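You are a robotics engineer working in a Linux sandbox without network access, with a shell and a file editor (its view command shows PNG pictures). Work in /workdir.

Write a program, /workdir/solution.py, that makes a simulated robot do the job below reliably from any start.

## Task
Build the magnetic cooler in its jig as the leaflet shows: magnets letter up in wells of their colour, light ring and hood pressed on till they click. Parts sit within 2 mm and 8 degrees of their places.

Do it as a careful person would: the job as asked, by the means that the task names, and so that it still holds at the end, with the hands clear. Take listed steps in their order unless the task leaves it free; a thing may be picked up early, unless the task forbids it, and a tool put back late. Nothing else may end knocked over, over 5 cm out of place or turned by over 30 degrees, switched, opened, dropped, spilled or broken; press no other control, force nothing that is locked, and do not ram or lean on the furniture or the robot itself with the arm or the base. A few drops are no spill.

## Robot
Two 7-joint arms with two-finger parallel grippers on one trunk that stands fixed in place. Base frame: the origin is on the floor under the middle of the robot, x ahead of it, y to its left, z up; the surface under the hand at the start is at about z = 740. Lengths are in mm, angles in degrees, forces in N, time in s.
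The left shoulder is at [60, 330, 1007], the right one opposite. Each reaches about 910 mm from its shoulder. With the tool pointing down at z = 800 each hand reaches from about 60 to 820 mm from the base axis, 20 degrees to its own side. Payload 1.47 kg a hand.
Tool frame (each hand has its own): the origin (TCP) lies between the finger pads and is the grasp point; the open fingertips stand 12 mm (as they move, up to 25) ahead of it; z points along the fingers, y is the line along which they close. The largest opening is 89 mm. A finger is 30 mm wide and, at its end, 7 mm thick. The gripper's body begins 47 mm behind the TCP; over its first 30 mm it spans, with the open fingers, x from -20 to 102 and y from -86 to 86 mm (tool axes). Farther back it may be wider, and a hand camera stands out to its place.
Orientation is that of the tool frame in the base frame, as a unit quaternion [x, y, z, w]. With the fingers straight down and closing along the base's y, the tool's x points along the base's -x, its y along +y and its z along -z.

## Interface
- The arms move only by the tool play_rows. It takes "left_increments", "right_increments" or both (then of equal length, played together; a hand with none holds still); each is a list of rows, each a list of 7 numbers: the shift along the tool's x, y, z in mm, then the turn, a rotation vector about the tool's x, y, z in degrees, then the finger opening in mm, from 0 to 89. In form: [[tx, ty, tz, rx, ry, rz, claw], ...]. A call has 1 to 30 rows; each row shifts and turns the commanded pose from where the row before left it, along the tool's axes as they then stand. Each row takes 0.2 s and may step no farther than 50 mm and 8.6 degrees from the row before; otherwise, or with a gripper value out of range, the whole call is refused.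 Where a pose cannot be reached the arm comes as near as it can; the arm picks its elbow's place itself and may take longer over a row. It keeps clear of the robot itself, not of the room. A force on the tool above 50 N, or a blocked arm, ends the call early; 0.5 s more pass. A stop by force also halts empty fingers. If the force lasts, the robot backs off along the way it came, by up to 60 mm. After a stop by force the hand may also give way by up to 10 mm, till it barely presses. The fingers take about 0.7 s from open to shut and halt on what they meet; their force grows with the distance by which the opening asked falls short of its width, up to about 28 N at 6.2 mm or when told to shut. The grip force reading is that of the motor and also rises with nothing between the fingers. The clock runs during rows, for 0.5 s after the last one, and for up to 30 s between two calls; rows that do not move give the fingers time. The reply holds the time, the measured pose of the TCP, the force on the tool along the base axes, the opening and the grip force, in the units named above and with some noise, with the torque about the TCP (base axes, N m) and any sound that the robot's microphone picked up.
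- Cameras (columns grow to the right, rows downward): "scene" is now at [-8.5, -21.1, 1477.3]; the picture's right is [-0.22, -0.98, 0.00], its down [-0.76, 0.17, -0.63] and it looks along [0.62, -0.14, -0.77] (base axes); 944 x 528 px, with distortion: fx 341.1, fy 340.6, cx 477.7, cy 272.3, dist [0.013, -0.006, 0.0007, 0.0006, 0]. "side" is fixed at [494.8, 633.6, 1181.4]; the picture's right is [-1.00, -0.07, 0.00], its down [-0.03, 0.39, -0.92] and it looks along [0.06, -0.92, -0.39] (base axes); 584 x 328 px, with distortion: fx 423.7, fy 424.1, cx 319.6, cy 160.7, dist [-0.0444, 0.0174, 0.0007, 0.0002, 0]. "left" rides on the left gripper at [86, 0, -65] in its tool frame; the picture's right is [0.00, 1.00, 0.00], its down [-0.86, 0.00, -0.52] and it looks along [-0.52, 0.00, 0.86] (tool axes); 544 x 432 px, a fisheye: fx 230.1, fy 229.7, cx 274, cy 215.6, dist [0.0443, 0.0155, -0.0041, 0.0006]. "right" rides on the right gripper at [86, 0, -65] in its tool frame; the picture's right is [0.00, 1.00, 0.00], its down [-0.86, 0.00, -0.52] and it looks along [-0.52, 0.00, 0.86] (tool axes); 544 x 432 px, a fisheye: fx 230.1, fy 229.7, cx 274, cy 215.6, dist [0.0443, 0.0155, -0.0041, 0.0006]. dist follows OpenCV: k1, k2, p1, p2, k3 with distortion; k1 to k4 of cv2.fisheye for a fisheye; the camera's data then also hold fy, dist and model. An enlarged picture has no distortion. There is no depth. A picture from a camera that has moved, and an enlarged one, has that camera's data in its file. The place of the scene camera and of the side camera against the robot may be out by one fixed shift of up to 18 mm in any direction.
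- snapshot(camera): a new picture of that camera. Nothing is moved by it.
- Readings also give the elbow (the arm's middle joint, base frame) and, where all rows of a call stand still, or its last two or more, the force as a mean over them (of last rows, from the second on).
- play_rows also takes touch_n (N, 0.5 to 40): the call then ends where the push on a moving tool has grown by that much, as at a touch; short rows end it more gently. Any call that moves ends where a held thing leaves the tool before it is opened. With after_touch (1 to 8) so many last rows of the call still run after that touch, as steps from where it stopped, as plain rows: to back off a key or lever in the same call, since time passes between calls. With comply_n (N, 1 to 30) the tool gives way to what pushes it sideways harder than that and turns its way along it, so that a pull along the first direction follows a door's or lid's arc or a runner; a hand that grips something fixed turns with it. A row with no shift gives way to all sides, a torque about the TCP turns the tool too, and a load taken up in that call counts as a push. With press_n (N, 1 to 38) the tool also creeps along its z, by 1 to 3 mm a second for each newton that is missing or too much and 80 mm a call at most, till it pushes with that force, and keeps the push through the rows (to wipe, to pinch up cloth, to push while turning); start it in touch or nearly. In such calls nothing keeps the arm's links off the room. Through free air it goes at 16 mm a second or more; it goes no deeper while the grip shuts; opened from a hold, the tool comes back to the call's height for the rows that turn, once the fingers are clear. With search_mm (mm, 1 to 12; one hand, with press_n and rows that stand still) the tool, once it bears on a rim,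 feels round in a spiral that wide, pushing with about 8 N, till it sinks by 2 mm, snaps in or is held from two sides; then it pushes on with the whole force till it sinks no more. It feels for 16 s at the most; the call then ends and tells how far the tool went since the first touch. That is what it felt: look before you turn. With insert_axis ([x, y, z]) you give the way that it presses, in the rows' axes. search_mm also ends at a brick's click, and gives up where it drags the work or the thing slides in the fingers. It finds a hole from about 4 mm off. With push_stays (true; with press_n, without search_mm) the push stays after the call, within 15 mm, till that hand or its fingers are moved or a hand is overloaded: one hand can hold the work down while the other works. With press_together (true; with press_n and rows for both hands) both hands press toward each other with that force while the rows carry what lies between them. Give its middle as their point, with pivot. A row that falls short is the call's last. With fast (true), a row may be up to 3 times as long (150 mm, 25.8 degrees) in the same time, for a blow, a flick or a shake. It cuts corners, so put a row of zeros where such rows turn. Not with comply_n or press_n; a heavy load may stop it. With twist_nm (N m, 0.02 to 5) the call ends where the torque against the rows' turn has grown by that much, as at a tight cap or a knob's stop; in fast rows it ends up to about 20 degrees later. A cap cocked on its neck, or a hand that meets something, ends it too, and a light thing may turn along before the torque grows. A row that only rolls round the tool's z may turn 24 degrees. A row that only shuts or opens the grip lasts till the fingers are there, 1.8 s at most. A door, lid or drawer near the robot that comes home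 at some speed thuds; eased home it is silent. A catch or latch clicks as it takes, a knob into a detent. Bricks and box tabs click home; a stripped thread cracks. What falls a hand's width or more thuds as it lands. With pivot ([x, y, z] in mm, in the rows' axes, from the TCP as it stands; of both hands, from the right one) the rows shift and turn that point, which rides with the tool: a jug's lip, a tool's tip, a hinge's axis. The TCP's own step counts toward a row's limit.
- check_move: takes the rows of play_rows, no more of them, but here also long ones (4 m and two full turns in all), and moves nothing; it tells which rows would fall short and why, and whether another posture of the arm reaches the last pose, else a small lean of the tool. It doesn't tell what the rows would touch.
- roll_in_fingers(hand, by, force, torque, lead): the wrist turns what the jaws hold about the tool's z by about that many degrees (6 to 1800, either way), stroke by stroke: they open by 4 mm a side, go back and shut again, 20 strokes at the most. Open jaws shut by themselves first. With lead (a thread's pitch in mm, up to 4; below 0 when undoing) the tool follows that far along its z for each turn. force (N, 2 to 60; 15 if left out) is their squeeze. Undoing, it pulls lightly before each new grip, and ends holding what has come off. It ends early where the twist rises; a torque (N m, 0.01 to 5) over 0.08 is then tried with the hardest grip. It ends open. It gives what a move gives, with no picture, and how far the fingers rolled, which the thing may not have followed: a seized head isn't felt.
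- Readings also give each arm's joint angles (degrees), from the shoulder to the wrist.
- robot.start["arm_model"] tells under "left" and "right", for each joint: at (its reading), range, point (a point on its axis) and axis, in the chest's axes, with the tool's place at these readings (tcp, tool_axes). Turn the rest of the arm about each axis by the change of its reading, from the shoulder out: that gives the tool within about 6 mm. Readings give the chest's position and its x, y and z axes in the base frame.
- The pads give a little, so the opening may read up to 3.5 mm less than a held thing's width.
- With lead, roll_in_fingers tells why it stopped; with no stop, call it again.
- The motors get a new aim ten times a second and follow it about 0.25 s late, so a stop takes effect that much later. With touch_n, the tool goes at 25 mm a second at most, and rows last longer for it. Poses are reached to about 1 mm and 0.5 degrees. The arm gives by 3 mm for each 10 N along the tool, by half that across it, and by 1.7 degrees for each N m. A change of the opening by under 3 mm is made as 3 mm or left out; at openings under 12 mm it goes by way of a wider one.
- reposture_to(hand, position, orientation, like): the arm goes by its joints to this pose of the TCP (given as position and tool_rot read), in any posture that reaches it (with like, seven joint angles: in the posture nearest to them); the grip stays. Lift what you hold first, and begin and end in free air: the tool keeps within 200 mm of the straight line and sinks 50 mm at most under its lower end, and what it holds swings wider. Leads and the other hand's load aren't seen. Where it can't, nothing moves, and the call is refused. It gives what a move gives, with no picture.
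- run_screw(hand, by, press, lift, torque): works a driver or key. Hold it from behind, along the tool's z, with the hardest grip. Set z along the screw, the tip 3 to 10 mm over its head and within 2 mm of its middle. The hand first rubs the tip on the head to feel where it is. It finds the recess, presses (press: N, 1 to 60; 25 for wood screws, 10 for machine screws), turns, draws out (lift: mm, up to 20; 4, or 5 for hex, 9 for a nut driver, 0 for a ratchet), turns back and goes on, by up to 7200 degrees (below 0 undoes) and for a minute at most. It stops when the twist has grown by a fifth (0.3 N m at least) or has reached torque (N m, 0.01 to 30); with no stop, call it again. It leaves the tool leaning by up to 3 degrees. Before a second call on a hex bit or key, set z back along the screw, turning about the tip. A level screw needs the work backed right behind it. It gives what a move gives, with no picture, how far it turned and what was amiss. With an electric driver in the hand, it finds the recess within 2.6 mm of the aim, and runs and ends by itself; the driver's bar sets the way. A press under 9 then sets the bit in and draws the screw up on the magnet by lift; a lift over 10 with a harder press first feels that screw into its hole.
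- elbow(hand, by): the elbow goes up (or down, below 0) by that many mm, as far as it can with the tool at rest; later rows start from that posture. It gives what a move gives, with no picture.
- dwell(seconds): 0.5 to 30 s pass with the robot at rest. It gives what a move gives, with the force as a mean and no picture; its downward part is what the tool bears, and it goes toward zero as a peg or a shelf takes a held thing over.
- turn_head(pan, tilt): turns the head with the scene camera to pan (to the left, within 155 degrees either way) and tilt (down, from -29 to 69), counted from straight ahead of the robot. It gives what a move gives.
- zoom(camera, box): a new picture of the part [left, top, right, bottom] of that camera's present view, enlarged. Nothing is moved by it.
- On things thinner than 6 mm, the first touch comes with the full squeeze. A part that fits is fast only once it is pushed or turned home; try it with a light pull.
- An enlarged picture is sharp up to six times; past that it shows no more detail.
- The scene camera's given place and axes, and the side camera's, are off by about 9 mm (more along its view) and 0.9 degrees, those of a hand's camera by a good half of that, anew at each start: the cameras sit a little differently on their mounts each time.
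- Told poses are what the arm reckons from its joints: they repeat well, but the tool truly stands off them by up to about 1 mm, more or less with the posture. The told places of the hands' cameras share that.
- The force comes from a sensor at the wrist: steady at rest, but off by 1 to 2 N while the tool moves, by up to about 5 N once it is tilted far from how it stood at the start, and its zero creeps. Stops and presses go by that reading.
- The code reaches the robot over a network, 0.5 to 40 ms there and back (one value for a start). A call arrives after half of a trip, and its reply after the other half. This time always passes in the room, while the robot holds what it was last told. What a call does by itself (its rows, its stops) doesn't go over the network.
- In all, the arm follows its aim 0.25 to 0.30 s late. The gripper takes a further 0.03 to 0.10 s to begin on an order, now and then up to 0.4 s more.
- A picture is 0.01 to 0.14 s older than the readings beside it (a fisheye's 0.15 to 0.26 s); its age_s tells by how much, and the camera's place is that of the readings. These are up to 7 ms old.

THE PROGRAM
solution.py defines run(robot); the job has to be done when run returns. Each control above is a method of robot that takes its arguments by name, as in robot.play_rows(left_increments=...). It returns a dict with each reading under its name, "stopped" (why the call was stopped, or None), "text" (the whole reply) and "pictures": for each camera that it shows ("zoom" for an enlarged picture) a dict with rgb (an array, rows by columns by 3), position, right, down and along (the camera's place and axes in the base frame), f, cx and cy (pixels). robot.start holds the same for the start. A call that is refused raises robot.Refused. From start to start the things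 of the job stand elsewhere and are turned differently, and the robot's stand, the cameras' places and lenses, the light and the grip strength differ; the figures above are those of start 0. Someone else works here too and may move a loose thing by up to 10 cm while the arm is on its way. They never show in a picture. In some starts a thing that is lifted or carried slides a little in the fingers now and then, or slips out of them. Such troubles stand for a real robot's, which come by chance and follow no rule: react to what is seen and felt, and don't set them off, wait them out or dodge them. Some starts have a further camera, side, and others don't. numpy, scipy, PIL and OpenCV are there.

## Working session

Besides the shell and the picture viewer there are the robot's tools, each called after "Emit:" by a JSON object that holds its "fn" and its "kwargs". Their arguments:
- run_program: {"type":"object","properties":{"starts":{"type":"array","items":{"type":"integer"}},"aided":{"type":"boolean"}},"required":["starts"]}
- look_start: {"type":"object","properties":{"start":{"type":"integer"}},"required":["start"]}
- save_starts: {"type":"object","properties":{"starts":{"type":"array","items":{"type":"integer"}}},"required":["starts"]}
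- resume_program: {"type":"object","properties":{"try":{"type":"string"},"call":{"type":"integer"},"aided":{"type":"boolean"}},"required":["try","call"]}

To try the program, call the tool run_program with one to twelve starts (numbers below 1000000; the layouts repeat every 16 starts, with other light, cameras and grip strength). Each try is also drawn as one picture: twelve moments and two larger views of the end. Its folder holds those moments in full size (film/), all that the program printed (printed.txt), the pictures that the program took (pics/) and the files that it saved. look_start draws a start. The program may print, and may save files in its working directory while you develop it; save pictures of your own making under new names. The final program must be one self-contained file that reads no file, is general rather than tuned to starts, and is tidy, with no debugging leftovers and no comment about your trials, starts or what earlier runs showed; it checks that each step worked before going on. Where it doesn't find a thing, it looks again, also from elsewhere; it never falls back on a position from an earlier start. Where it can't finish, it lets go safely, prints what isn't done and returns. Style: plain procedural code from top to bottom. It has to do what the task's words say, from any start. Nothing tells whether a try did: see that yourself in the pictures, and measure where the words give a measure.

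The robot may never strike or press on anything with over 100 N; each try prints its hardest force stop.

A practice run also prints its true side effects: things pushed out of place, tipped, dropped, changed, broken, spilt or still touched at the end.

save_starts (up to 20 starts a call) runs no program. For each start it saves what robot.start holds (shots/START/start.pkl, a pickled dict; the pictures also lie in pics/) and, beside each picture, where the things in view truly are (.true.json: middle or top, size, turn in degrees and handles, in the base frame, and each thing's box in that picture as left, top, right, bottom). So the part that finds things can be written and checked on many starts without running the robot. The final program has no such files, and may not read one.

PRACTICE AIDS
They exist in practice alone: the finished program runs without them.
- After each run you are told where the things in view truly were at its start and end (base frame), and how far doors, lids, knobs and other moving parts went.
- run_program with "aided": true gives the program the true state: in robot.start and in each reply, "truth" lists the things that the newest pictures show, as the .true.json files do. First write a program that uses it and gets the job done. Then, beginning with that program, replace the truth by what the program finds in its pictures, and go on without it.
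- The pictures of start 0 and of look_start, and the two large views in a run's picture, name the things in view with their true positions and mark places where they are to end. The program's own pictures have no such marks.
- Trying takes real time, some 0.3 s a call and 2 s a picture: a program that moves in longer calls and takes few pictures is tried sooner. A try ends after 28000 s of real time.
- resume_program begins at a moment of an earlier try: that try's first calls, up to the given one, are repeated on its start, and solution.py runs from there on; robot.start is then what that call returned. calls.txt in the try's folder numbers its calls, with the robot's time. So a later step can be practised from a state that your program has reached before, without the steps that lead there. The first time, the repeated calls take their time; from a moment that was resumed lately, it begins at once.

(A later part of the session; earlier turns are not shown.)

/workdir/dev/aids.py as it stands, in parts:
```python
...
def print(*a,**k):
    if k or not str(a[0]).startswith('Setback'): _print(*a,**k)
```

```bash
cd /workdir && sed -n 1131,1711p solution.py
```

```text
        if side is not None:
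            spin = (bearing(-side[:3, 2]) - bearing(pose[:3, 3] - cell["shoulder"][hand])) % 360
            pictures.append(look_at(hand, pose[:3, 3], 20, spin, -30, 55))
    if off_centre(pose[:3, 3]) < 27:
        raise Trouble(f"can't see which way up the {part['name']} lies")
    return pose  # it is looked at again where it is put next


def has_its_colour(model, pose, pictures):
    if "white" in model:
        frame, ticks = pose @ shift(z=model["height"] / 2), np.linspace(-0.4, 0.4, 25) * model["width"]
        tops = [top_view([picture], frame, ticks, ticks)[0] for picture in pictures]
        return all(np.percentile(top.min(-1), 5) > 0.52 * np.median(top.max(-1)) for top in tops)
    if "hue" not in model:
        return True
    points = to_world(pose, 0.8 * model["points"])
    colours = [sample(picture["rgb"], project(picture, points)[None]) for picture in pictures]
    return np.mean(tinge(np.array(colours), model["hue"]) > 0.08) > model["tinted"]


def locate(part, pictures, reach):
    """The part's pose in close pictures, looked for that far round its noted place, and the share that was seen."""
    model, point, others = part["model"], part["pose"][:3, 3], surroundings(part)
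    small, nearby = model["width"] < 20, lattice(3, 0.75, np.arange(-3, 4))

    def vacant(middles):  # keeps a magnet from being taken for its neighbour
        return (gap(others, middles) > 0) | ("count" not in model)

    pose, seen = best_fit(model, pictures, [part["pose"]], nearby, FREE, others, 2)
    fits = [(pose, seen * vacant(pose[:3, 3]))]
    levels = [-PALLET_THICKNESS, 0, POST_HEIGHT]
    if off_centre(point) < 50:
        levels = [0, *np.arange(JIG_HEIGHT, top_of_assembly() - cell["pallet"][2, 3] + 1.5, 1.3 * model["step"])]
    for tilts in ([0], range(10, 91, 10) if small else range(8, 50, 8)):
        if max(seen for _, seen in fits) < 0.85 * model["shows"]:
            guesses, shifts = resting_poses(model, point, tilts), lattice(reach, model["step"], levels)
            shifts = shifts[vacant(guesses[0][:3, 3] + shifts)]
            fits.append(best_fit(model, pictures, guesses, shifts, FREE, others, 3 + len(tilts)))
    pose, seen = max(fits, key=lambda fit: fit[1])
    # A slight tilt is believed only if it fits clearly better than none.
    if tilt_of(pose) < 10:
        upright = nudged(pose, np.r_[0, 0, 0, swing(pose[:3, 2], Z)])
        level = best_fit(model, pictures, [upright], nearby / 2, UPRIGHT, others, 3)
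        if level[1] > seen - 0.025:
            pose, seen = level
    # Spokes and fins count for little in an outline, so the turn is searched for by itself too.
    if 0 < model["looks"] < 90:
        turned = [pose @ turn(yaw * Z) for yaw in range(0, model["looks"], 2)]
        fits = [(pose, seen), best_fit(model, pictures, turned, lattice(0, 1), UPRIGHT, others, 2)]
        pose, seen = max(fits, key=lambda fit: fit[1])
    return pose, seen * vacant(pose[:3, 3])


def inspect(hand, part, luck):
    """Measures a part's pose from two close views. Tells the pictures if it is there."""
    model, point, others = part["model"], part["pose"][:3, 3], surroundings(part)
    reach, pictures = 8 + model["width"] / 3, []
    middle, radius = point, model["width"] / 2 + reach + 3
    if off_centre(point) < 27:
        middle, radius = np.r_[cell["shell"][:2, 3], point[2]], 38
    spin = attitude(hand, cell["aim"][hand])[0] + luck * cell["dice"].uniform(-70, 70)
    for back, height, more_spin in ((86, 70, 0), (0, 60, 0), (0, 60, 80)):
        # The second view is taken anew if it is too much like the first to tell depth.
        if len(pictures) < 2 or angle_between(*(picture["pose"][:3, 3] - middle for picture in pictures)) < 20:
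            pictures[1:] = [look_at(hand, middle, radius, spin + np.copysign(more_spin, 180 - spin), back, height)]
            spin = attitude(hand, cell["aim"][hand])[0]
    pose, seen = locate(part, pictures, reach)
    enough = 0.45 if off_centre(pose[:3, 3]) < 27 else 0.72 - 0.07 * luck
    if seen < enough * model["shows"] or not has_its_colour(model, pose, pictures):
        return None
    if "marks" in model:
        righted = right_way_up(hand, part, pose, pictures)
        if righted is not pose:
            pose, _ = refine(model, pictures, righted, FREE, others)
    part["pose"] = pose
    return pictures


def check_fitted(pictures):
    """Takes back the parts that no longer sit right; a finger that brushes one can leave it wedged aslant."""
    for part in cell["parts"]:
        model, seat, others = part["model"], part["pose"], surroundings(part)
        if part["fitted"]:
            leaning = [nudged(seat, np.r_[0.6 * heading(way - 90) + 1.2 * Z, 14 * heading(way)])
                       for way in range(0, 360, 45)]
            pose, seen = refine(model, pictures, seat, FREE, others, 0.4)
            if seen < 0.8 * model["shows"]:
                pose, seen = best_fit(model, pictures, [seat, *leaning], lattice(0.7, 0.7), FREE, others, 3)
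            if tilt_of(pose) > 8 or seen < 0.35 * model["shows"]:
                part.update(fitted=False, presses=0)


# ---------------------------------------------------------------- choosing a grasp

def on_its_side(part):
    return 60 < tilt_of(part["pose"]) < 120


def grasps(part, holds, pitches, anyhow=False):
    """Ways to hold a part: the part's pose in the tool frame, and its width between the fingers."""
    model, pose = part["model"], part["pose"]
    if model["looks"] == 90:
        yaws = np.arange(0, 360, 90)
    else:
        level_line = np.cross(Z, pose[:3, 2]) if tilt_of(pose) % 180 > 8 else cell["pallet"][:3, 0]
        yaws = bearing(level_line @ pose[:3, :3]) + np.arange(0, 360, 15)
    sides = [(turn(yaw * Z), model["width"]) for yaw in yaws]
    if anyhow:  # also by its top and foot, aslant, or by two corners
        ways = range(15, 360, 15) if on_its_side(part) else (-90, 90)
        upward, sizes = max(yaws, key=lambda yaw: pose[2, :3] @ heading(yaw)), [model["width"], model["height"], 0]
        sides += [(turn(upward * Z) @ turn(way * X), round(np.abs(heading(way)) @ sizes)) for way in ways]
        sides += [(turn((yaw + 45) * Z), round(1.4 * model["width"])) for yaw in yaws if model["looks"] == 90]
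    for (side, width), pitch in itertools.product(sides, pitches):
        centred = shift(z=model["band"] - model["height"] / 2) @ side @ DOWN @ turn(pitch * Y)
        axes = (pose @ centred)[2]
        if axes[2] < -0.72 and abs(axes[1]) < 0.6:
            for offset, level in holds:
                yield inverse(centred @ shift(-offset, 0, model["band"] - level - tip_reach(width))), width


def grasp_is_clear(hand, part, grip, width, slack, solids):
    tool = part["pose"] @ inverse(grip)
    shut, wide = hand_points(width, slack - 1), hand_points(width + 2 * slack, slack - 1)
    return (within_reach(hand, tool, 14) and room(tool, shut, solids) > 0.2
            and all(room(tool @ shift(z=-back), wide, solids) > 0.2 for back in (0, 8, 20)))


def obstacles_round(hand, part):
    """The obstacles, set level with what the part rests on, since the arm's told level wanders a little."""
    foot = lowest(part["pose"], part["model"]["points"]) - cell["pallet"][2, 3]
    error = wrapped(foot, PALLET_THICKNESS)
    return moved(obstacles(hand, part), shift(z=error if abs(error) < 2.5 and foot < 15 else 0))


def free_seats(part):
    """The poses in which a part may end."""
    model, shell = part["model"], cell["shell"]
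    wells = WELLS[cell["redness"].argsort()]
    places = {"red magnet": wells[3:], "blue magnet": wells[:3]}.get(part["name"], [np.zeros(3)])
    seats = [shell @ shift(*place + (model["seat"] + model["height"] / 2) * Z) for place in places]
    taken = [each["pose"][:3, 3] for each in cell["parts"] if each["fitted"] and each["name"] == part["name"]]
    return [seat @ turn(yaw * Z) for seat in seats if all(length(seat[:3, 3] - point) > 5 for point in taken)
            for yaw in range(0, 360, model["looks"] or 15)]


def best_seat(hand, part, grip, solids):
    """The seat that suits this grip best, if the fingers have room at any."""
    model, options = part["model"], []
    spin = attitude(hand, part["pose"] @ inverse(grip))[0]
    for seat in free_seats(part):
        tool = shift(z=model.get("drops", -0.7) + 0.7) @ seat @ inverse(grip)
        if within_reach(hand, tool, 8):
            last_spin = attitude(hand, tool)[0]
            options.append((abs(last_spin - spin) + 3 * max(abs(last_spin - 180) - 100, 0), seat, tool))
    for _, seat, tool in sorted(options, key=lambda option: option[0]):
        if all(room(tool, hand_points(model["width"] + slack), solids) > 0.3 for slack in (3, -2)):
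            return seat
    return None


def plan_fitting(hand, part, luck):
    """A grasp with which this hand can take the part straight to its seat."""
    model, solids, built = part["model"], obstacles_round(hand, part), obstacles(hand, part)
    spin = attitude(hand, cell["aim"][hand])[0]

    def cost(grasp):
        tool = part["pose"] @ inverse(grasp[0])
        return abs(attitude(hand, tool)[0] - spin) + 300 * abs(tool[2, 1]) + 100 * luck * cell["dice"].random()

    for pitch, slack, hold in itertools.product((0, -7, 7), (4, 2), model["holds"]):
        for grip, width in sorted(grasps(part, [hold], [pitch]), key=cost):
            if grasp_is_clear(hand, part, grip, width, slack, solids):
                if not model["looks"]:
                    squared = turn(-bearing(grip[1]) * Z + 90 * Z)
                    part["pose"], grip = part["pose"] @ inverse(squared), grip @ inverse(squared)
                seat = best_seat(hand, part, grip, built)
                if seat is not None:
                    return dict(grip=grip, width=width, slack=slack, seat=seat)
                break
    return None


def free_spots(hand, part):
    """Places on the pallet with room to put a part down, the handiest first."""
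    spots = to_world(cell["pallet"], np.array(list(itertools.product(range(-90, 61, 15), range(-225, 226, 15), [2.0]))))
    solids = surroundings(part)[len(BENCH):] + moved(MAGNET_SEATS, cell["pallet"])
    space = gap(solids, spots) - part["model"]["width"] / 2
    distances = [length(spots[:, :2] - cell["shoulder"][each][:2]) for each in (hand, other(hand))]
    cost = (length(spots - cell["shell"][:3, 3]) / 10 + length(spots - part["pose"][:3, 3]) / 20 - np.minimum(space, 50)
            + np.maximum(distances[0] - 660, 0) + np.maximum(distances[1] - 660, 0) / 3)
    return [spots[index] - 2 * Z for index in np.argsort(cost) if space[index] > 12]


def place_to_put_down(hand, part, tool, grip, width, pitch):
    """The tool's pose as it sets the part on a free spot, with that pitch."""
    points = np.concatenate([to_world(grip, part["model"]["points"]), hand_points(width)])
    solids, side = obstacles(hand, part), 1 if hand == "right" else -1
    for spot, spin in itertools.product(free_spots(hand, part)[:32:4], (45, 0, -45, 90, -90)):
        last = tool_pose(hand, spot, 180 + side * spin) @ turn(pitch * Y)
        last = shift(*(spot - (last @ grip)[:3, 3])[:2], spot[2] - lowest(last, points)) @ last
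        if (within_reach(hand, last) and room(shift(z=4) @ last, hand_points(width + 10, 5), solids) > 1
                and can_follow(hand, [tool, last])):
            return last
    return None


def plan_moving(hand, part, luck):
    """A grasp and a place to put the part down, as near to upright as one move can get it."""
    model, solids = part["model"], obstacles_round(hand, part)
    levels = [level for level in model["band"] + np.arange(-5.4, 3) if level < model["height"] - 3.2]
    pitches = np.arange(-30, 66, 5)
    attitudes = np.array([DOWN @ turn(pitch * Y) for pitch in pitches])
    offsets, options = (0, -9, 9, -12, 12) + (-15, 15) * bool(on_its_side(part)), []
    for grip, width in grasps(part, list(itertools.product(offsets, levels)), range(0, 360, 10), True):
        tool = part["pose"] @ inverse(grip)
        tilts = np.degrees(np.arccos(np.clip(attitudes[:, 2, :3] @ grip[:3, 2], -1, 1)))
        feet, tips = ((attitudes[:, 2, :3] @ points.T).min(1)
                      for points in (to_world(grip, model["points"]), hand_points(width)))
        falls = np.maximum(feet - tips + 0.7, 0)
        # Let go with a small tilt, a part rights itself; with a large one it ends on its side or on its head.
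        costs = np.where(tilts < 36, tilts, np.where(tilts < 122, 150 + abs(tilts - 90), 500 - tilts))
        costs += 12 * falls + abs(pitches) / 4
        bite = tip_reach(width) - to_world(grip, (model["band"] - model["height"] / 2) * Z)[2]
        cost = (costs.min() + angle_between(tool[:3, 2], -Z) / 3 + 80 * abs(tool[2, 1]) + abs(grip[0, 3]) / 2
                + 30 * (abs(grip[0, 3]) > 14) + 1.3 * (5.4 - bite) ** 2 + 30 * (width > model["width"])
                + 20 * luck * cell["dice"].random())
        options += [(cost + 25 * (slack < 4) + 100 * (bite < 1), grip, width, slack, pitches[costs.argmin()], bite < 1)
                    for slack in (4, 2)]
    options.sort(key=lambda option: option[0])
    clear = (option for option in options if grasp_is_clear(hand, part, *option[1:4], solids))
    for _, grip, width, slack, pitch, shallow in itertools.islice(clear, 40):
        tool = part["pose"] @ inverse(grip)
        last = place_to_put_down(hand, part, tool, grip, width, pitch) if can_follow(hand, [tool]) else None
        if last is not None:
            return dict(grip=grip, width=width, slack=slack, last=last, shallow=shallow)
    return None


# ---------------------------------------------------------------- handling

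def pick(hand, part, plan):
    model, grip, width = part["model"], plan["grip"], plan["width"]
    back = tip_reach(width) - to_world(grip, model["points"])[:, 2].min() + 7
    travel(hand, part["pose"] @ inverse(grip) @ shift(z=-back), width + 2 * plan["slack"])
    picture = photograph(hand, part["pose"][:3, 3], model["width"] / 2 + 8)
    pose, seen = refine(model, [picture], part["pose"], (1, 1, 0.05, 0.1, 0.1, 0.3), surroundings(part))
    if seen < 0.3:
        raise Trouble(f"the {part['name']} is no longer there")
    tool = pose @ inverse(grip)
    if not go(hand, tool @ shift(z=-5), tool, step=2.5, touch=3):
        steady(hand, tool)
    if length(difference(tool, measured(hand))[:3]) > 1.5:
        raise Trouble(f"the fingers didn't get round the {part['name']}")
    part["grip"] = inverse(measured(hand)) @ pose
    part["grip"][1, 3] = grip[1, 3]
    part["presses"] = 0
    cell.update(held=part, clicks=0, full_presses=0)
    set_fingers(hand, width - SQUEEZE)
    check_hold(hand)


def check_hold(hand):
    if not is_holding(hand):
        raise Trouble(f"the {cell['held']['name']} isn't in the fingers")


def let_go(hand, slack):
    part, cell["held"] = cell["held"], None
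    part["pose"] = measured(hand) @ part["grip"]
    set_fingers(hand, min(round(opening_of(hand) + 2 * slack), WIDE))
    go(hand, shift(z=part["model"]["height"] + 4) @ cell["aim"][hand], step=6)


def put_down(hand, last):
    travel(hand, shift(z=14) @ last)
    check_hold(hand)
    go(hand, shift(z=-2) @ last, step=1.2, touch=3)
    let_go(hand, 5)


def take_aim(hand, part, seat, hover):
    """The tool's pose with the part in its seat, from a picture of the assembly and one of the held part over it."""
    model, middle = part["model"], cell["shell"][:3, 3]
    above = shift(z=hover) @ seat @ inverse(part["grip"])
    seat = inverse(cell["shell"]) @ seat
    points = np.concatenate([to_world(part["grip"], model["points"]), hand_points(model["width"])])
    behind = (shift(*up * Z - back * heading(bearing(above[:3, 0]))) @ above
              for back in (70, 55, 40, 25, -40) for up in (6, 20))
    clear = (pose for pose in behind if within_reach(hand, pose, 2) and room(pose, points, obstacles(hand, part)) > 5)
    travel(hand, next(clear, above))
    check_hold(hand)
    pictures = [photograph(hand, np.r_[middle[:2], top_of_assembly() - 5], 36)]
    travel(hand, shift(z=4) @ above)
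    go(hand, above, step=3, touch=4)
    check_hold(hand)
    rise = (measured(hand) @ part["grip"])[2, 3] - middle[2]
    pictures.append(photograph(hand, middle + rise / 2 * Z, 33 + rise / 3))
    tool = pictures[1]["tool"]
    pose, seen = refine(model, pictures[1:], tool @ part["grip"], (1, 0.5, 0.15, 0.3, 3, 1), axes=tool[:3, :3])
    slide = difference(inverse(tool) @ pose, part["grip"])
    if seen < 0.3 * model["shows"] or length(slide[:3]) > 2.2 or length(slide[3:5]) > 7:
        raise Trouble(f"the {part['name']} has slid in the fingers")
    part.update(pose=pose, grip=inverse(tool) @ pose)
    for picture in pictures:
        picture["fingers"] += moved(model["solids"], picture["tool"] @ part["grip"])
    too_high = sight_assembly(pictures)
    return shift(z=too_high) @ cell["shell"] @ seat @ inverse(part["grip"])


def feel_in(hand, level, caught, reaches, force, way=0.0):
    """Lowers the hand to about that level. On a rim it feels round, first that way. Tells whether it sank in."""
    unloaded, last = force_on(hand), np.zeros(3)
    bear_down(hand, 4, level - 1.5, unloaded)
    low = max(level + caught, measured(hand)[2, 3] - 0.8)
    corners = [reach * corner for reach in reaches for corner in (X, X + Y, Y - X, -X - Y, X - Y, X)]
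    for corner in corners + [last] * bool(reaches):
        if measured(hand)[2, 3] > low:
            creep(hand, to_world(turn(way * Z), corner - last))
            last = corner
    bear_down(hand, 5, level - 1.5, unloaded)
    sunk = measured(hand)[2, 3] < low
    if sunk:
        bear_down(hand, force, level - 1 - force / 12, unloaded)
    return sunk


def insert(hand, part, seat):
    model = part["model"]
    hover = top_of_assembly() + 5 - lowest(seat, model["points"])
    way = 1 if attitude(hand, seat @ inverse(part["grip"]))[0] < 180 else -1
    seat = inverse(cell["shell"]) @ seat
    # The heat sink's square socket is hidden under it, so each turn that looks the same is tried.
    attempts = [(0, model["feels"])] * 2
    if "keyed" in model:
        yaws = range(0, model["keyed"], model["looks"])
        attempts = [(yaw, []) for yaw in yaws] + [(yaw, model["feels"]) for yaw in yaws[::-1]]
    while attempts:
        yaw, reaches = attempts.pop(0)
        goal = take_aim(hand, part, cell["shell"] @ seat @ turn(way * yaw * Z), hover)
        low = model["rim"] + 2.5
        for height in (hover - 2, low) if hover > low + 4.5 else (low,):
            go(hand, shift(z=height) @ goal, step=1.5, touch=4)
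            steady(hand, shift(z=height) @ goal)
        sunk = feel_in(hand, goal[2, 3], model["caught"], reaches, 5)
        if sunk and "pressed" in model:
            creep(hand, 0.7 * (middle_of_jig() - cell["shell"][:3, 3]))
        if sunk or not (attempts or "keyed" in model):
            let_go(hand, 1.5)
            return
        creep(hand, 4 * Z)
        go(hand, shift(z=hover + 6) @ goal, step=5)
    parts_named("cooling tile")[0]["fitted"] = False
    raise Trouble(f"the {part['name']} doesn't go onto the tile")


def press(hand, part, seat):
    """Pushes on a part that is nearly in its seat: on its top, or on its shoulder with the fingers round its lip."""
    model, solids = part["model"], obstacles(hand, part)
    opening, level = model.get("pressed", (6, model["height"]))
    slack = 7 * (level < model["height"])
    if "pressed" in model:
        seat = put_at(seat, [*part["pose"][:2, 3], seat[2, 3]])
    middle = to_world(seat, (level - model["height"] / 2 + tip_reach(opening)) * Z)
    spin = attitude(hand, cell["aim"][hand])[0] + 60 * part["presses"]
    part["presses"] += 1
    options = sorted(itertools.product(lattice(0 if slack else 4, 2), range(25, 340, 5)),
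                     key=lambda option: 50 * length(option[0]) + abs(wrapped(option[1] - spin)))
    tools = (tool_pose(hand, middle + offset, each) for offset, each in options)
    tool = next((tool for tool in tools
                 if within_reach(hand, tool, 8) and room(shift(z=1) @ tool, hand_points(opening), solids) > 0.9), None)
    if tool is None:
        raise Trouble(f"the fingers have no room over the {part['name']}")
    above = shift(z=highest(part) - highest(dict(part, pose=seat)) + (0.8 if slack else 4)) @ tool
    travel(hand, shift(z=9) @ above, opening + slack)
    go(hand, above, step=1.5, touch=4)
    steady(hand, above)
    if slack:
        set_fingers(hand, opening - SQUEEZE)
        if not is_holding(hand):
            raise Trouble(f"the fingers slid off the {part['name']}")
    if "pressed" in model:
        unloaded = force_on(hand)
        bear_down(hand, 43, tool[2, 3] - 4, unloaded)
        cell["full_presses"] += force_on(hand)[2] - unloaded[2] > 38
    else:
        feel_in(hand, tool[2, 3], 0.6, [1.6], 9, bearing(part["pose"][:3, 2]))
    creep(hand, difference(measured(hand), cell["aim"][hand])[:3])
    if slack:
        set_fingers(hand, opening + slack)
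    creep(hand, 4 * Z)
    go(hand, shift(z=12) @ cell["aim"][hand], step=6)


# ---------------------------------------------------------------- the job

def choose_hand(part, setbacks):
    """The hand that reaches both the part and the jig best. After a setback the other one has a go."""
    def distance(hand, pose):
        return length(pose[:2, 3] - cell["shoulder"][hand][:2])

    def cost(hand):
        farthest = max(distance(hand, part["pose"]), distance(hand, cell["shell"]))
        return farthest - 60 * (hand == cell["working"]) if farthest < 700 else 1000 + distance(hand, part["pose"])

    best = min(HANDS, key=cost)
    return other(best) if setbacks % 3 == 2 and distance(other(best), part["pose"]) < 760 else best


def finish_in_seat(hand, part, pictures, luck):
    """Ticks off a part that sits right, and presses on one that nearly does. Tells whether it did either."""
    model, too_high = part["model"], sight_assembly(pictures)
    seat = min(free_seats(part), key=lambda seat: length(difference(part["pose"], seat) * [9, 9, 9, 1, 1, 1]))
    error = difference(part["pose"], shift(z=too_high) @ seat)
    aside, high, tilt = length(error[:2]), error[2], tilt_of(part["pose"])
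    if "pressed" in model:
        near = aside < 4 and high < model["caught"] + 0.3 and tilt < 3.5 and part["presses"] < 6
        if cell["clicks"]:
            home = near and high < 0.6 + 0.4 * part["presses"]
        else:
            home = near and high < 0.5 and cell["full_presses"] > 2
    else:
        twist = abs(error[5]) * (model["looks"] == 90)
        near = aside < 3.5 and tilt < 36 and twist < 6 and part["presses"] < 3
        home = (aside < 1.8 + 0.2 * luck and high < min(model["rim"] / 2, 1.3) + 0.2 * luck
                and tilt < 3 + luck and twist < 5)
    if home:
        if not parts_named("light ring")[0]["fitted"] and model["width"] < 20:
            check_fitted(pictures)
        play_in_seat = np.clip(error[:2], -1.2, 1.2) * (model["seat"] >= 10)
        part.update(fitted=True, pose=shift(*play_in_seat) @ seat @ turn(error[5] * Z))
    elif near:
        press(hand, part, shift(z=too_high) @ seat)
    return home or near


def look_for(hand, part, luck):
    """Close pictures of a part. If it isn't there, the whole pallet is looked over again."""
    pictures, misses = inspect(hand, part, luck), cell["misses"][part["name"]]
    if pictures:
        return pictures
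    misses.append(part["pose"][:3, 3])
    nearest = min(misses, key=off_centre)
    if len(misses) % 3 == 1 and off_centre(nearest) < 27:  # only a close look tells a part on the assembly
        part["pose"] = put_at(part["pose"], nearest)
    else:
        survey(overview(35 * luck))
    raise Trouble(f"the {part['name']} wasn't where it was last seen")


def make_room(hand, part, luck):
    """Moves a loose part away that lies close to this one. Tells whether there was one to move."""
    def distance(each):
        return gap(moved(each["model"]["solids"], each["pose"]), to_world(part["pose"], part["model"]["points"])).min()

    near = [each for each in cell["parts"] if each is not part and not each["fitted"] and distance(each) < 18]
    for neighbour in sorted(near, key=distance):
        look_for(hand, neighbour, luck)
        plan = plan_moving(hand, neighbour, luck)
        if plan and not plan["shallow"]:
            pick(hand, neighbour, plan)
            put_down(hand, plan["last"])
            return True
    return False


def advance(name, setbacks):
    """Looks closely at a loose part of that name, and does the next thing that it needs."""
    loose = [part for part in parts_named(name) if not part["fitted"]]
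    part = min(loose, key=lambda part: off_centre(part["pose"][:3, 3]))
    hand, luck = choose_hand(part, setbacks), min(setbacks, 2)
    pictures = look_for(hand, part, luck)
    if off_centre(part["pose"][:3, 3]) < 27 and finish_in_seat(hand, part, pictures[:2], luck):
        return
    plan = plan_fitting(hand, part, luck) or plan_moving(hand, part, luck)
    if (not plan or plan.get("shallow")) and make_room(hand, part, luck):
        return
    if not plan:
        raise Trouble(f"the {hand} hand can't get at the {name}")
    pick(hand, part, plan)
    if "seat" in plan:
        insert(hand, part, plan["seat"])
    else:
        put_down(hand, plan["last"])


def get_clear():
    """After a step that went wrong: sets down what is still held, and lifts the hand."""
    hand, part = cell["working"], cell["held"]
    if not hand:
        return
    play(hand, still_rows(hand, 2))
    cell["aim"][hand] = measured(hand)
    if part and is_holding(hand):
        with contextlib.suppress(Trouble):
            last = place_to_put_down(hand, part, measured(hand), part["grip"], round(opening_of(hand)), 0)
            if last is not None:
                put_down(hand, last)
    if cell["held"] and is_holding(hand):
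        with contextlib.suppress(Trouble):
            go(hand, put_at(cell["aim"][hand], [*measured(hand)[:2, 3], TABLE_LEVEL]), step=2, touch=3)
        let_go(hand, 2)
    elif cell["held"]:
        point = (measured(hand) @ part["grip"])[:3, 3]
        level = cell["pallet"][2, 3] + JIG_HEIGHT * (off_centre(point) < 50) + part["model"]["height"] / 2
        cell["held"], part["pose"] = None, put_at(part["pose"], [*point[:2], min(point[2], level)])
    elif is_holding(hand):
        set_fingers(hand, min(round(opening_of(hand) + 6), WIDE))
    go(hand, shift(z=20) @ cell["aim"][hand], step=6)


def wake_up(robot):
    start = robot.start
    cell.clear()
    cell.update(
        robot=robot, reply=start, lens=start["pictures"], dice=np.random.default_rng(0),
        working=None,  # the hand that is out over the pallet
        held=None,  # the part in its fingers
        clicks=0, full_presses=0,  # since the last part was picked up
        parts=[],
        misses={name: [] for name in PARTS},  # where a part was looked for in vain
        redness=np.zeros(len(WELLS)),
        mount=dict.fromkeys(HANDS, NOMINAL_MOUNT),  # each camera's pose on its tool
        bias=dict.fromkeys(HANDS, np.zeros(3)),  # added to each arm's told position
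        claw=dict.fromkeys(HANDS, WIDE))  # the opening last asked for
    cell["aim"] = {hand: measured(hand) for hand in HANDS}
    # Each TCP as seen from the told place of its camera.
    cell["tcp"] = {hand: to_local(camera_pose(start["pictures"][hand]), measured(hand)[:3, 3]) for hand in HANDS}
    cell["shoulder"] = {hand: start["chest position"] + np.dot(arm["point"][0], start["chest axes"])
                        for hand, arm in start["arm_model"].items() if hand in HANDS}


def look_round(setbacks):
    """Finds the work place, sets up the cameras and finds the parts."""
    bring_out(None)
    for hand in HANDS:
        reposture(hand, rest_pose(hand))
    cell["leaflet"] = find_leaflet(find_pallet())
    cell["shell"] = cell["pallet"] @ SHELL_PLACE
    views = overview(20 * min(setbacks, 2))
    cell["pallet"], _ = refine(PALLET, views["left"] + views["right"], cell["pallet"], LEVEL, blur=14)
    cell["shell"] = cell["pallet"] @ SHELL_PLACE
    first, second = calibrate("right"), calibrate("left")
    # The arms' told poses differ a little; the right one's are shifted so that both find the shell in one place.
    cell["bias"]["right"] = cell["bias"]["right"] + second - first
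    cell["aim"]["right"] = measured("right")
    for hand in HANDS:
        for picture in views[hand]:
            picture["pose"] = picture["tool"] @ cell["mount"][hand]
    turned, _ = refine(PALLET, views["left"] + views["right"], cell["pallet"], (1, 1, 0.5, 0.001, 0.001, 3), blur=8)
    cell["pallet"] = put_at(turned, middle_of_jig()) @ shift(*-SHELL_PLACE[:3, 3])
    survey(views)


def still_to_do():
    """The steps that are left, in the leaflet's order."""
    fitted = [part["name"] for part in cell["parts"] if part["fitted"]]
    return [name for name, model in PARTS.items() for _ in range(model.get("count", 1) - fitted.count(name))]


def run(robot):
    wake_up(robot)
    troubles = (Trouble, robot.Refused, ValueError, cv2.error)  # the last two: a picture with nothing to fit to
    fewest, tries, setbacks = len(still_to_do()), 0, 0
    while still_to_do() and tries < 20:
        try:
            if cell["parts"]:
                advance(still_to_do()[0], setbacks + tries // 5)
            else:
                look_round(setbacks)
        except troubles as trouble:
            print(f"Setback: {trouble}.")
            setbacks += 1
            with contextlib.suppress(*troubles):
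                get_clear()
        tries += 1
        if len(still_to_do()) < fewest:
            fewest, tries, setbacks = len(still_to_do()), 0, 0
    with contextlib.suppress(*troubles):
        bring_out(None)
    print("Not done: " + ", ".join(still_to_do()) + "." if still_to_do() else "The cooler is built.")
```

```bash
cd /workdir && cat dev/final.sh && ls src && for f in src/*; do python3 - "$f" <<'E'
import sys,re
p=sys.argv[1]; s=open(p).read()
print(p, repr(s[:12]), repr(s[-12:]))
E
done
```

```text
cd /workdir; cat src/*.py | grep -v '#dev$' > solution.py; python3 - <<'F'
import solution,builtins,dis,types,ast,re
def names(c):
    for i in dis.get_instructions(c):
        if i.opname=='LOAD_GLOBAL': yield i.argval
    for k in c.co_consts:
        if isinstance(k,types.CodeType): yield from names(k)
src=open('solution.py').read()
N=set(names(compile(src,'s','exec')))
print('undefined',[n for n in N if not hasattr(solution,n) and not hasattr(builtins,n)])
print('unused globals',[n for n in vars(solution) if not n.startswith('__') and len(re.findall(r'\b'+n+r'\b',src))<2])
for f in ast.walk(ast.parse(src)):
    if isinstance(f,ast.FunctionDef):
        ns=[n for n in ast.walk(f) if isinstance(n,ast.Name)]
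        st={n.id for n in ns if isinstance(n.ctx,ast.Store)}|{a.arg for a in f.args.args}
        u=st-{n.id for n in ns if isinstance(n.ctx,ast.Load)}-{'_'}
        if u: print('unused',f.name,u)
L=src.split('\n');print(len(L),'lines; long:',sum(len(l)>120 for l in L))
F
a_geometry.py
b_parts.py
c_robot.py
d_pictures.py
e_moving.py
f_finding.py
g_inspect.py
h_handling.py
i_run.py
src/a_geometry.py '"""Builds th' 'nts[shown]\n\n'
src/b_parts.py '\n\n# --------' '18, 28)),\n}\n'
src/c_robot.py '\n# ---------' ' side * 90)\n'
src/d_pictures.py '\n\n# --------' ' step / 2])\n'
src/e_moving.py '\n\n# --------' 'nt, radius)\n'
src/f_finding.py '\n\n# --------' 'aken)  #dev\n'
src/g_inspect.py '\n\n# --------' ' presses=0)\n'
src/h_handling.py '\n\n# --------' 'd], step=6)\n'
src/i_run.py '\n\n# --------' 'is built.")\n'
```

```bash
cd /workdir && python3 - <<'E'
p='src/a_geometry.py'; s=open(p).read().rstrip('\n')+'\n'; open(p,'w').write(s)
p='src/c_robot.py'; s='\n'+open(p).read(); open(p,'w').write(s)
E
bash dev/final.sh; grep -nE 'open\(|truth|pickle|imwrite|print\(' solution.py; md5sum solution.py
```

```text
undefined []
unused globals []
1711 lines; long: 0
1701:            print(f"Setback: {trouble}.")
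1710:    print("Not done: " + ", ".join(still_to_do()) + "." if still_to_do() else "The cooler is built.")
39ab88eb33e824b81c21dd0ff7255d56  solution.py
```

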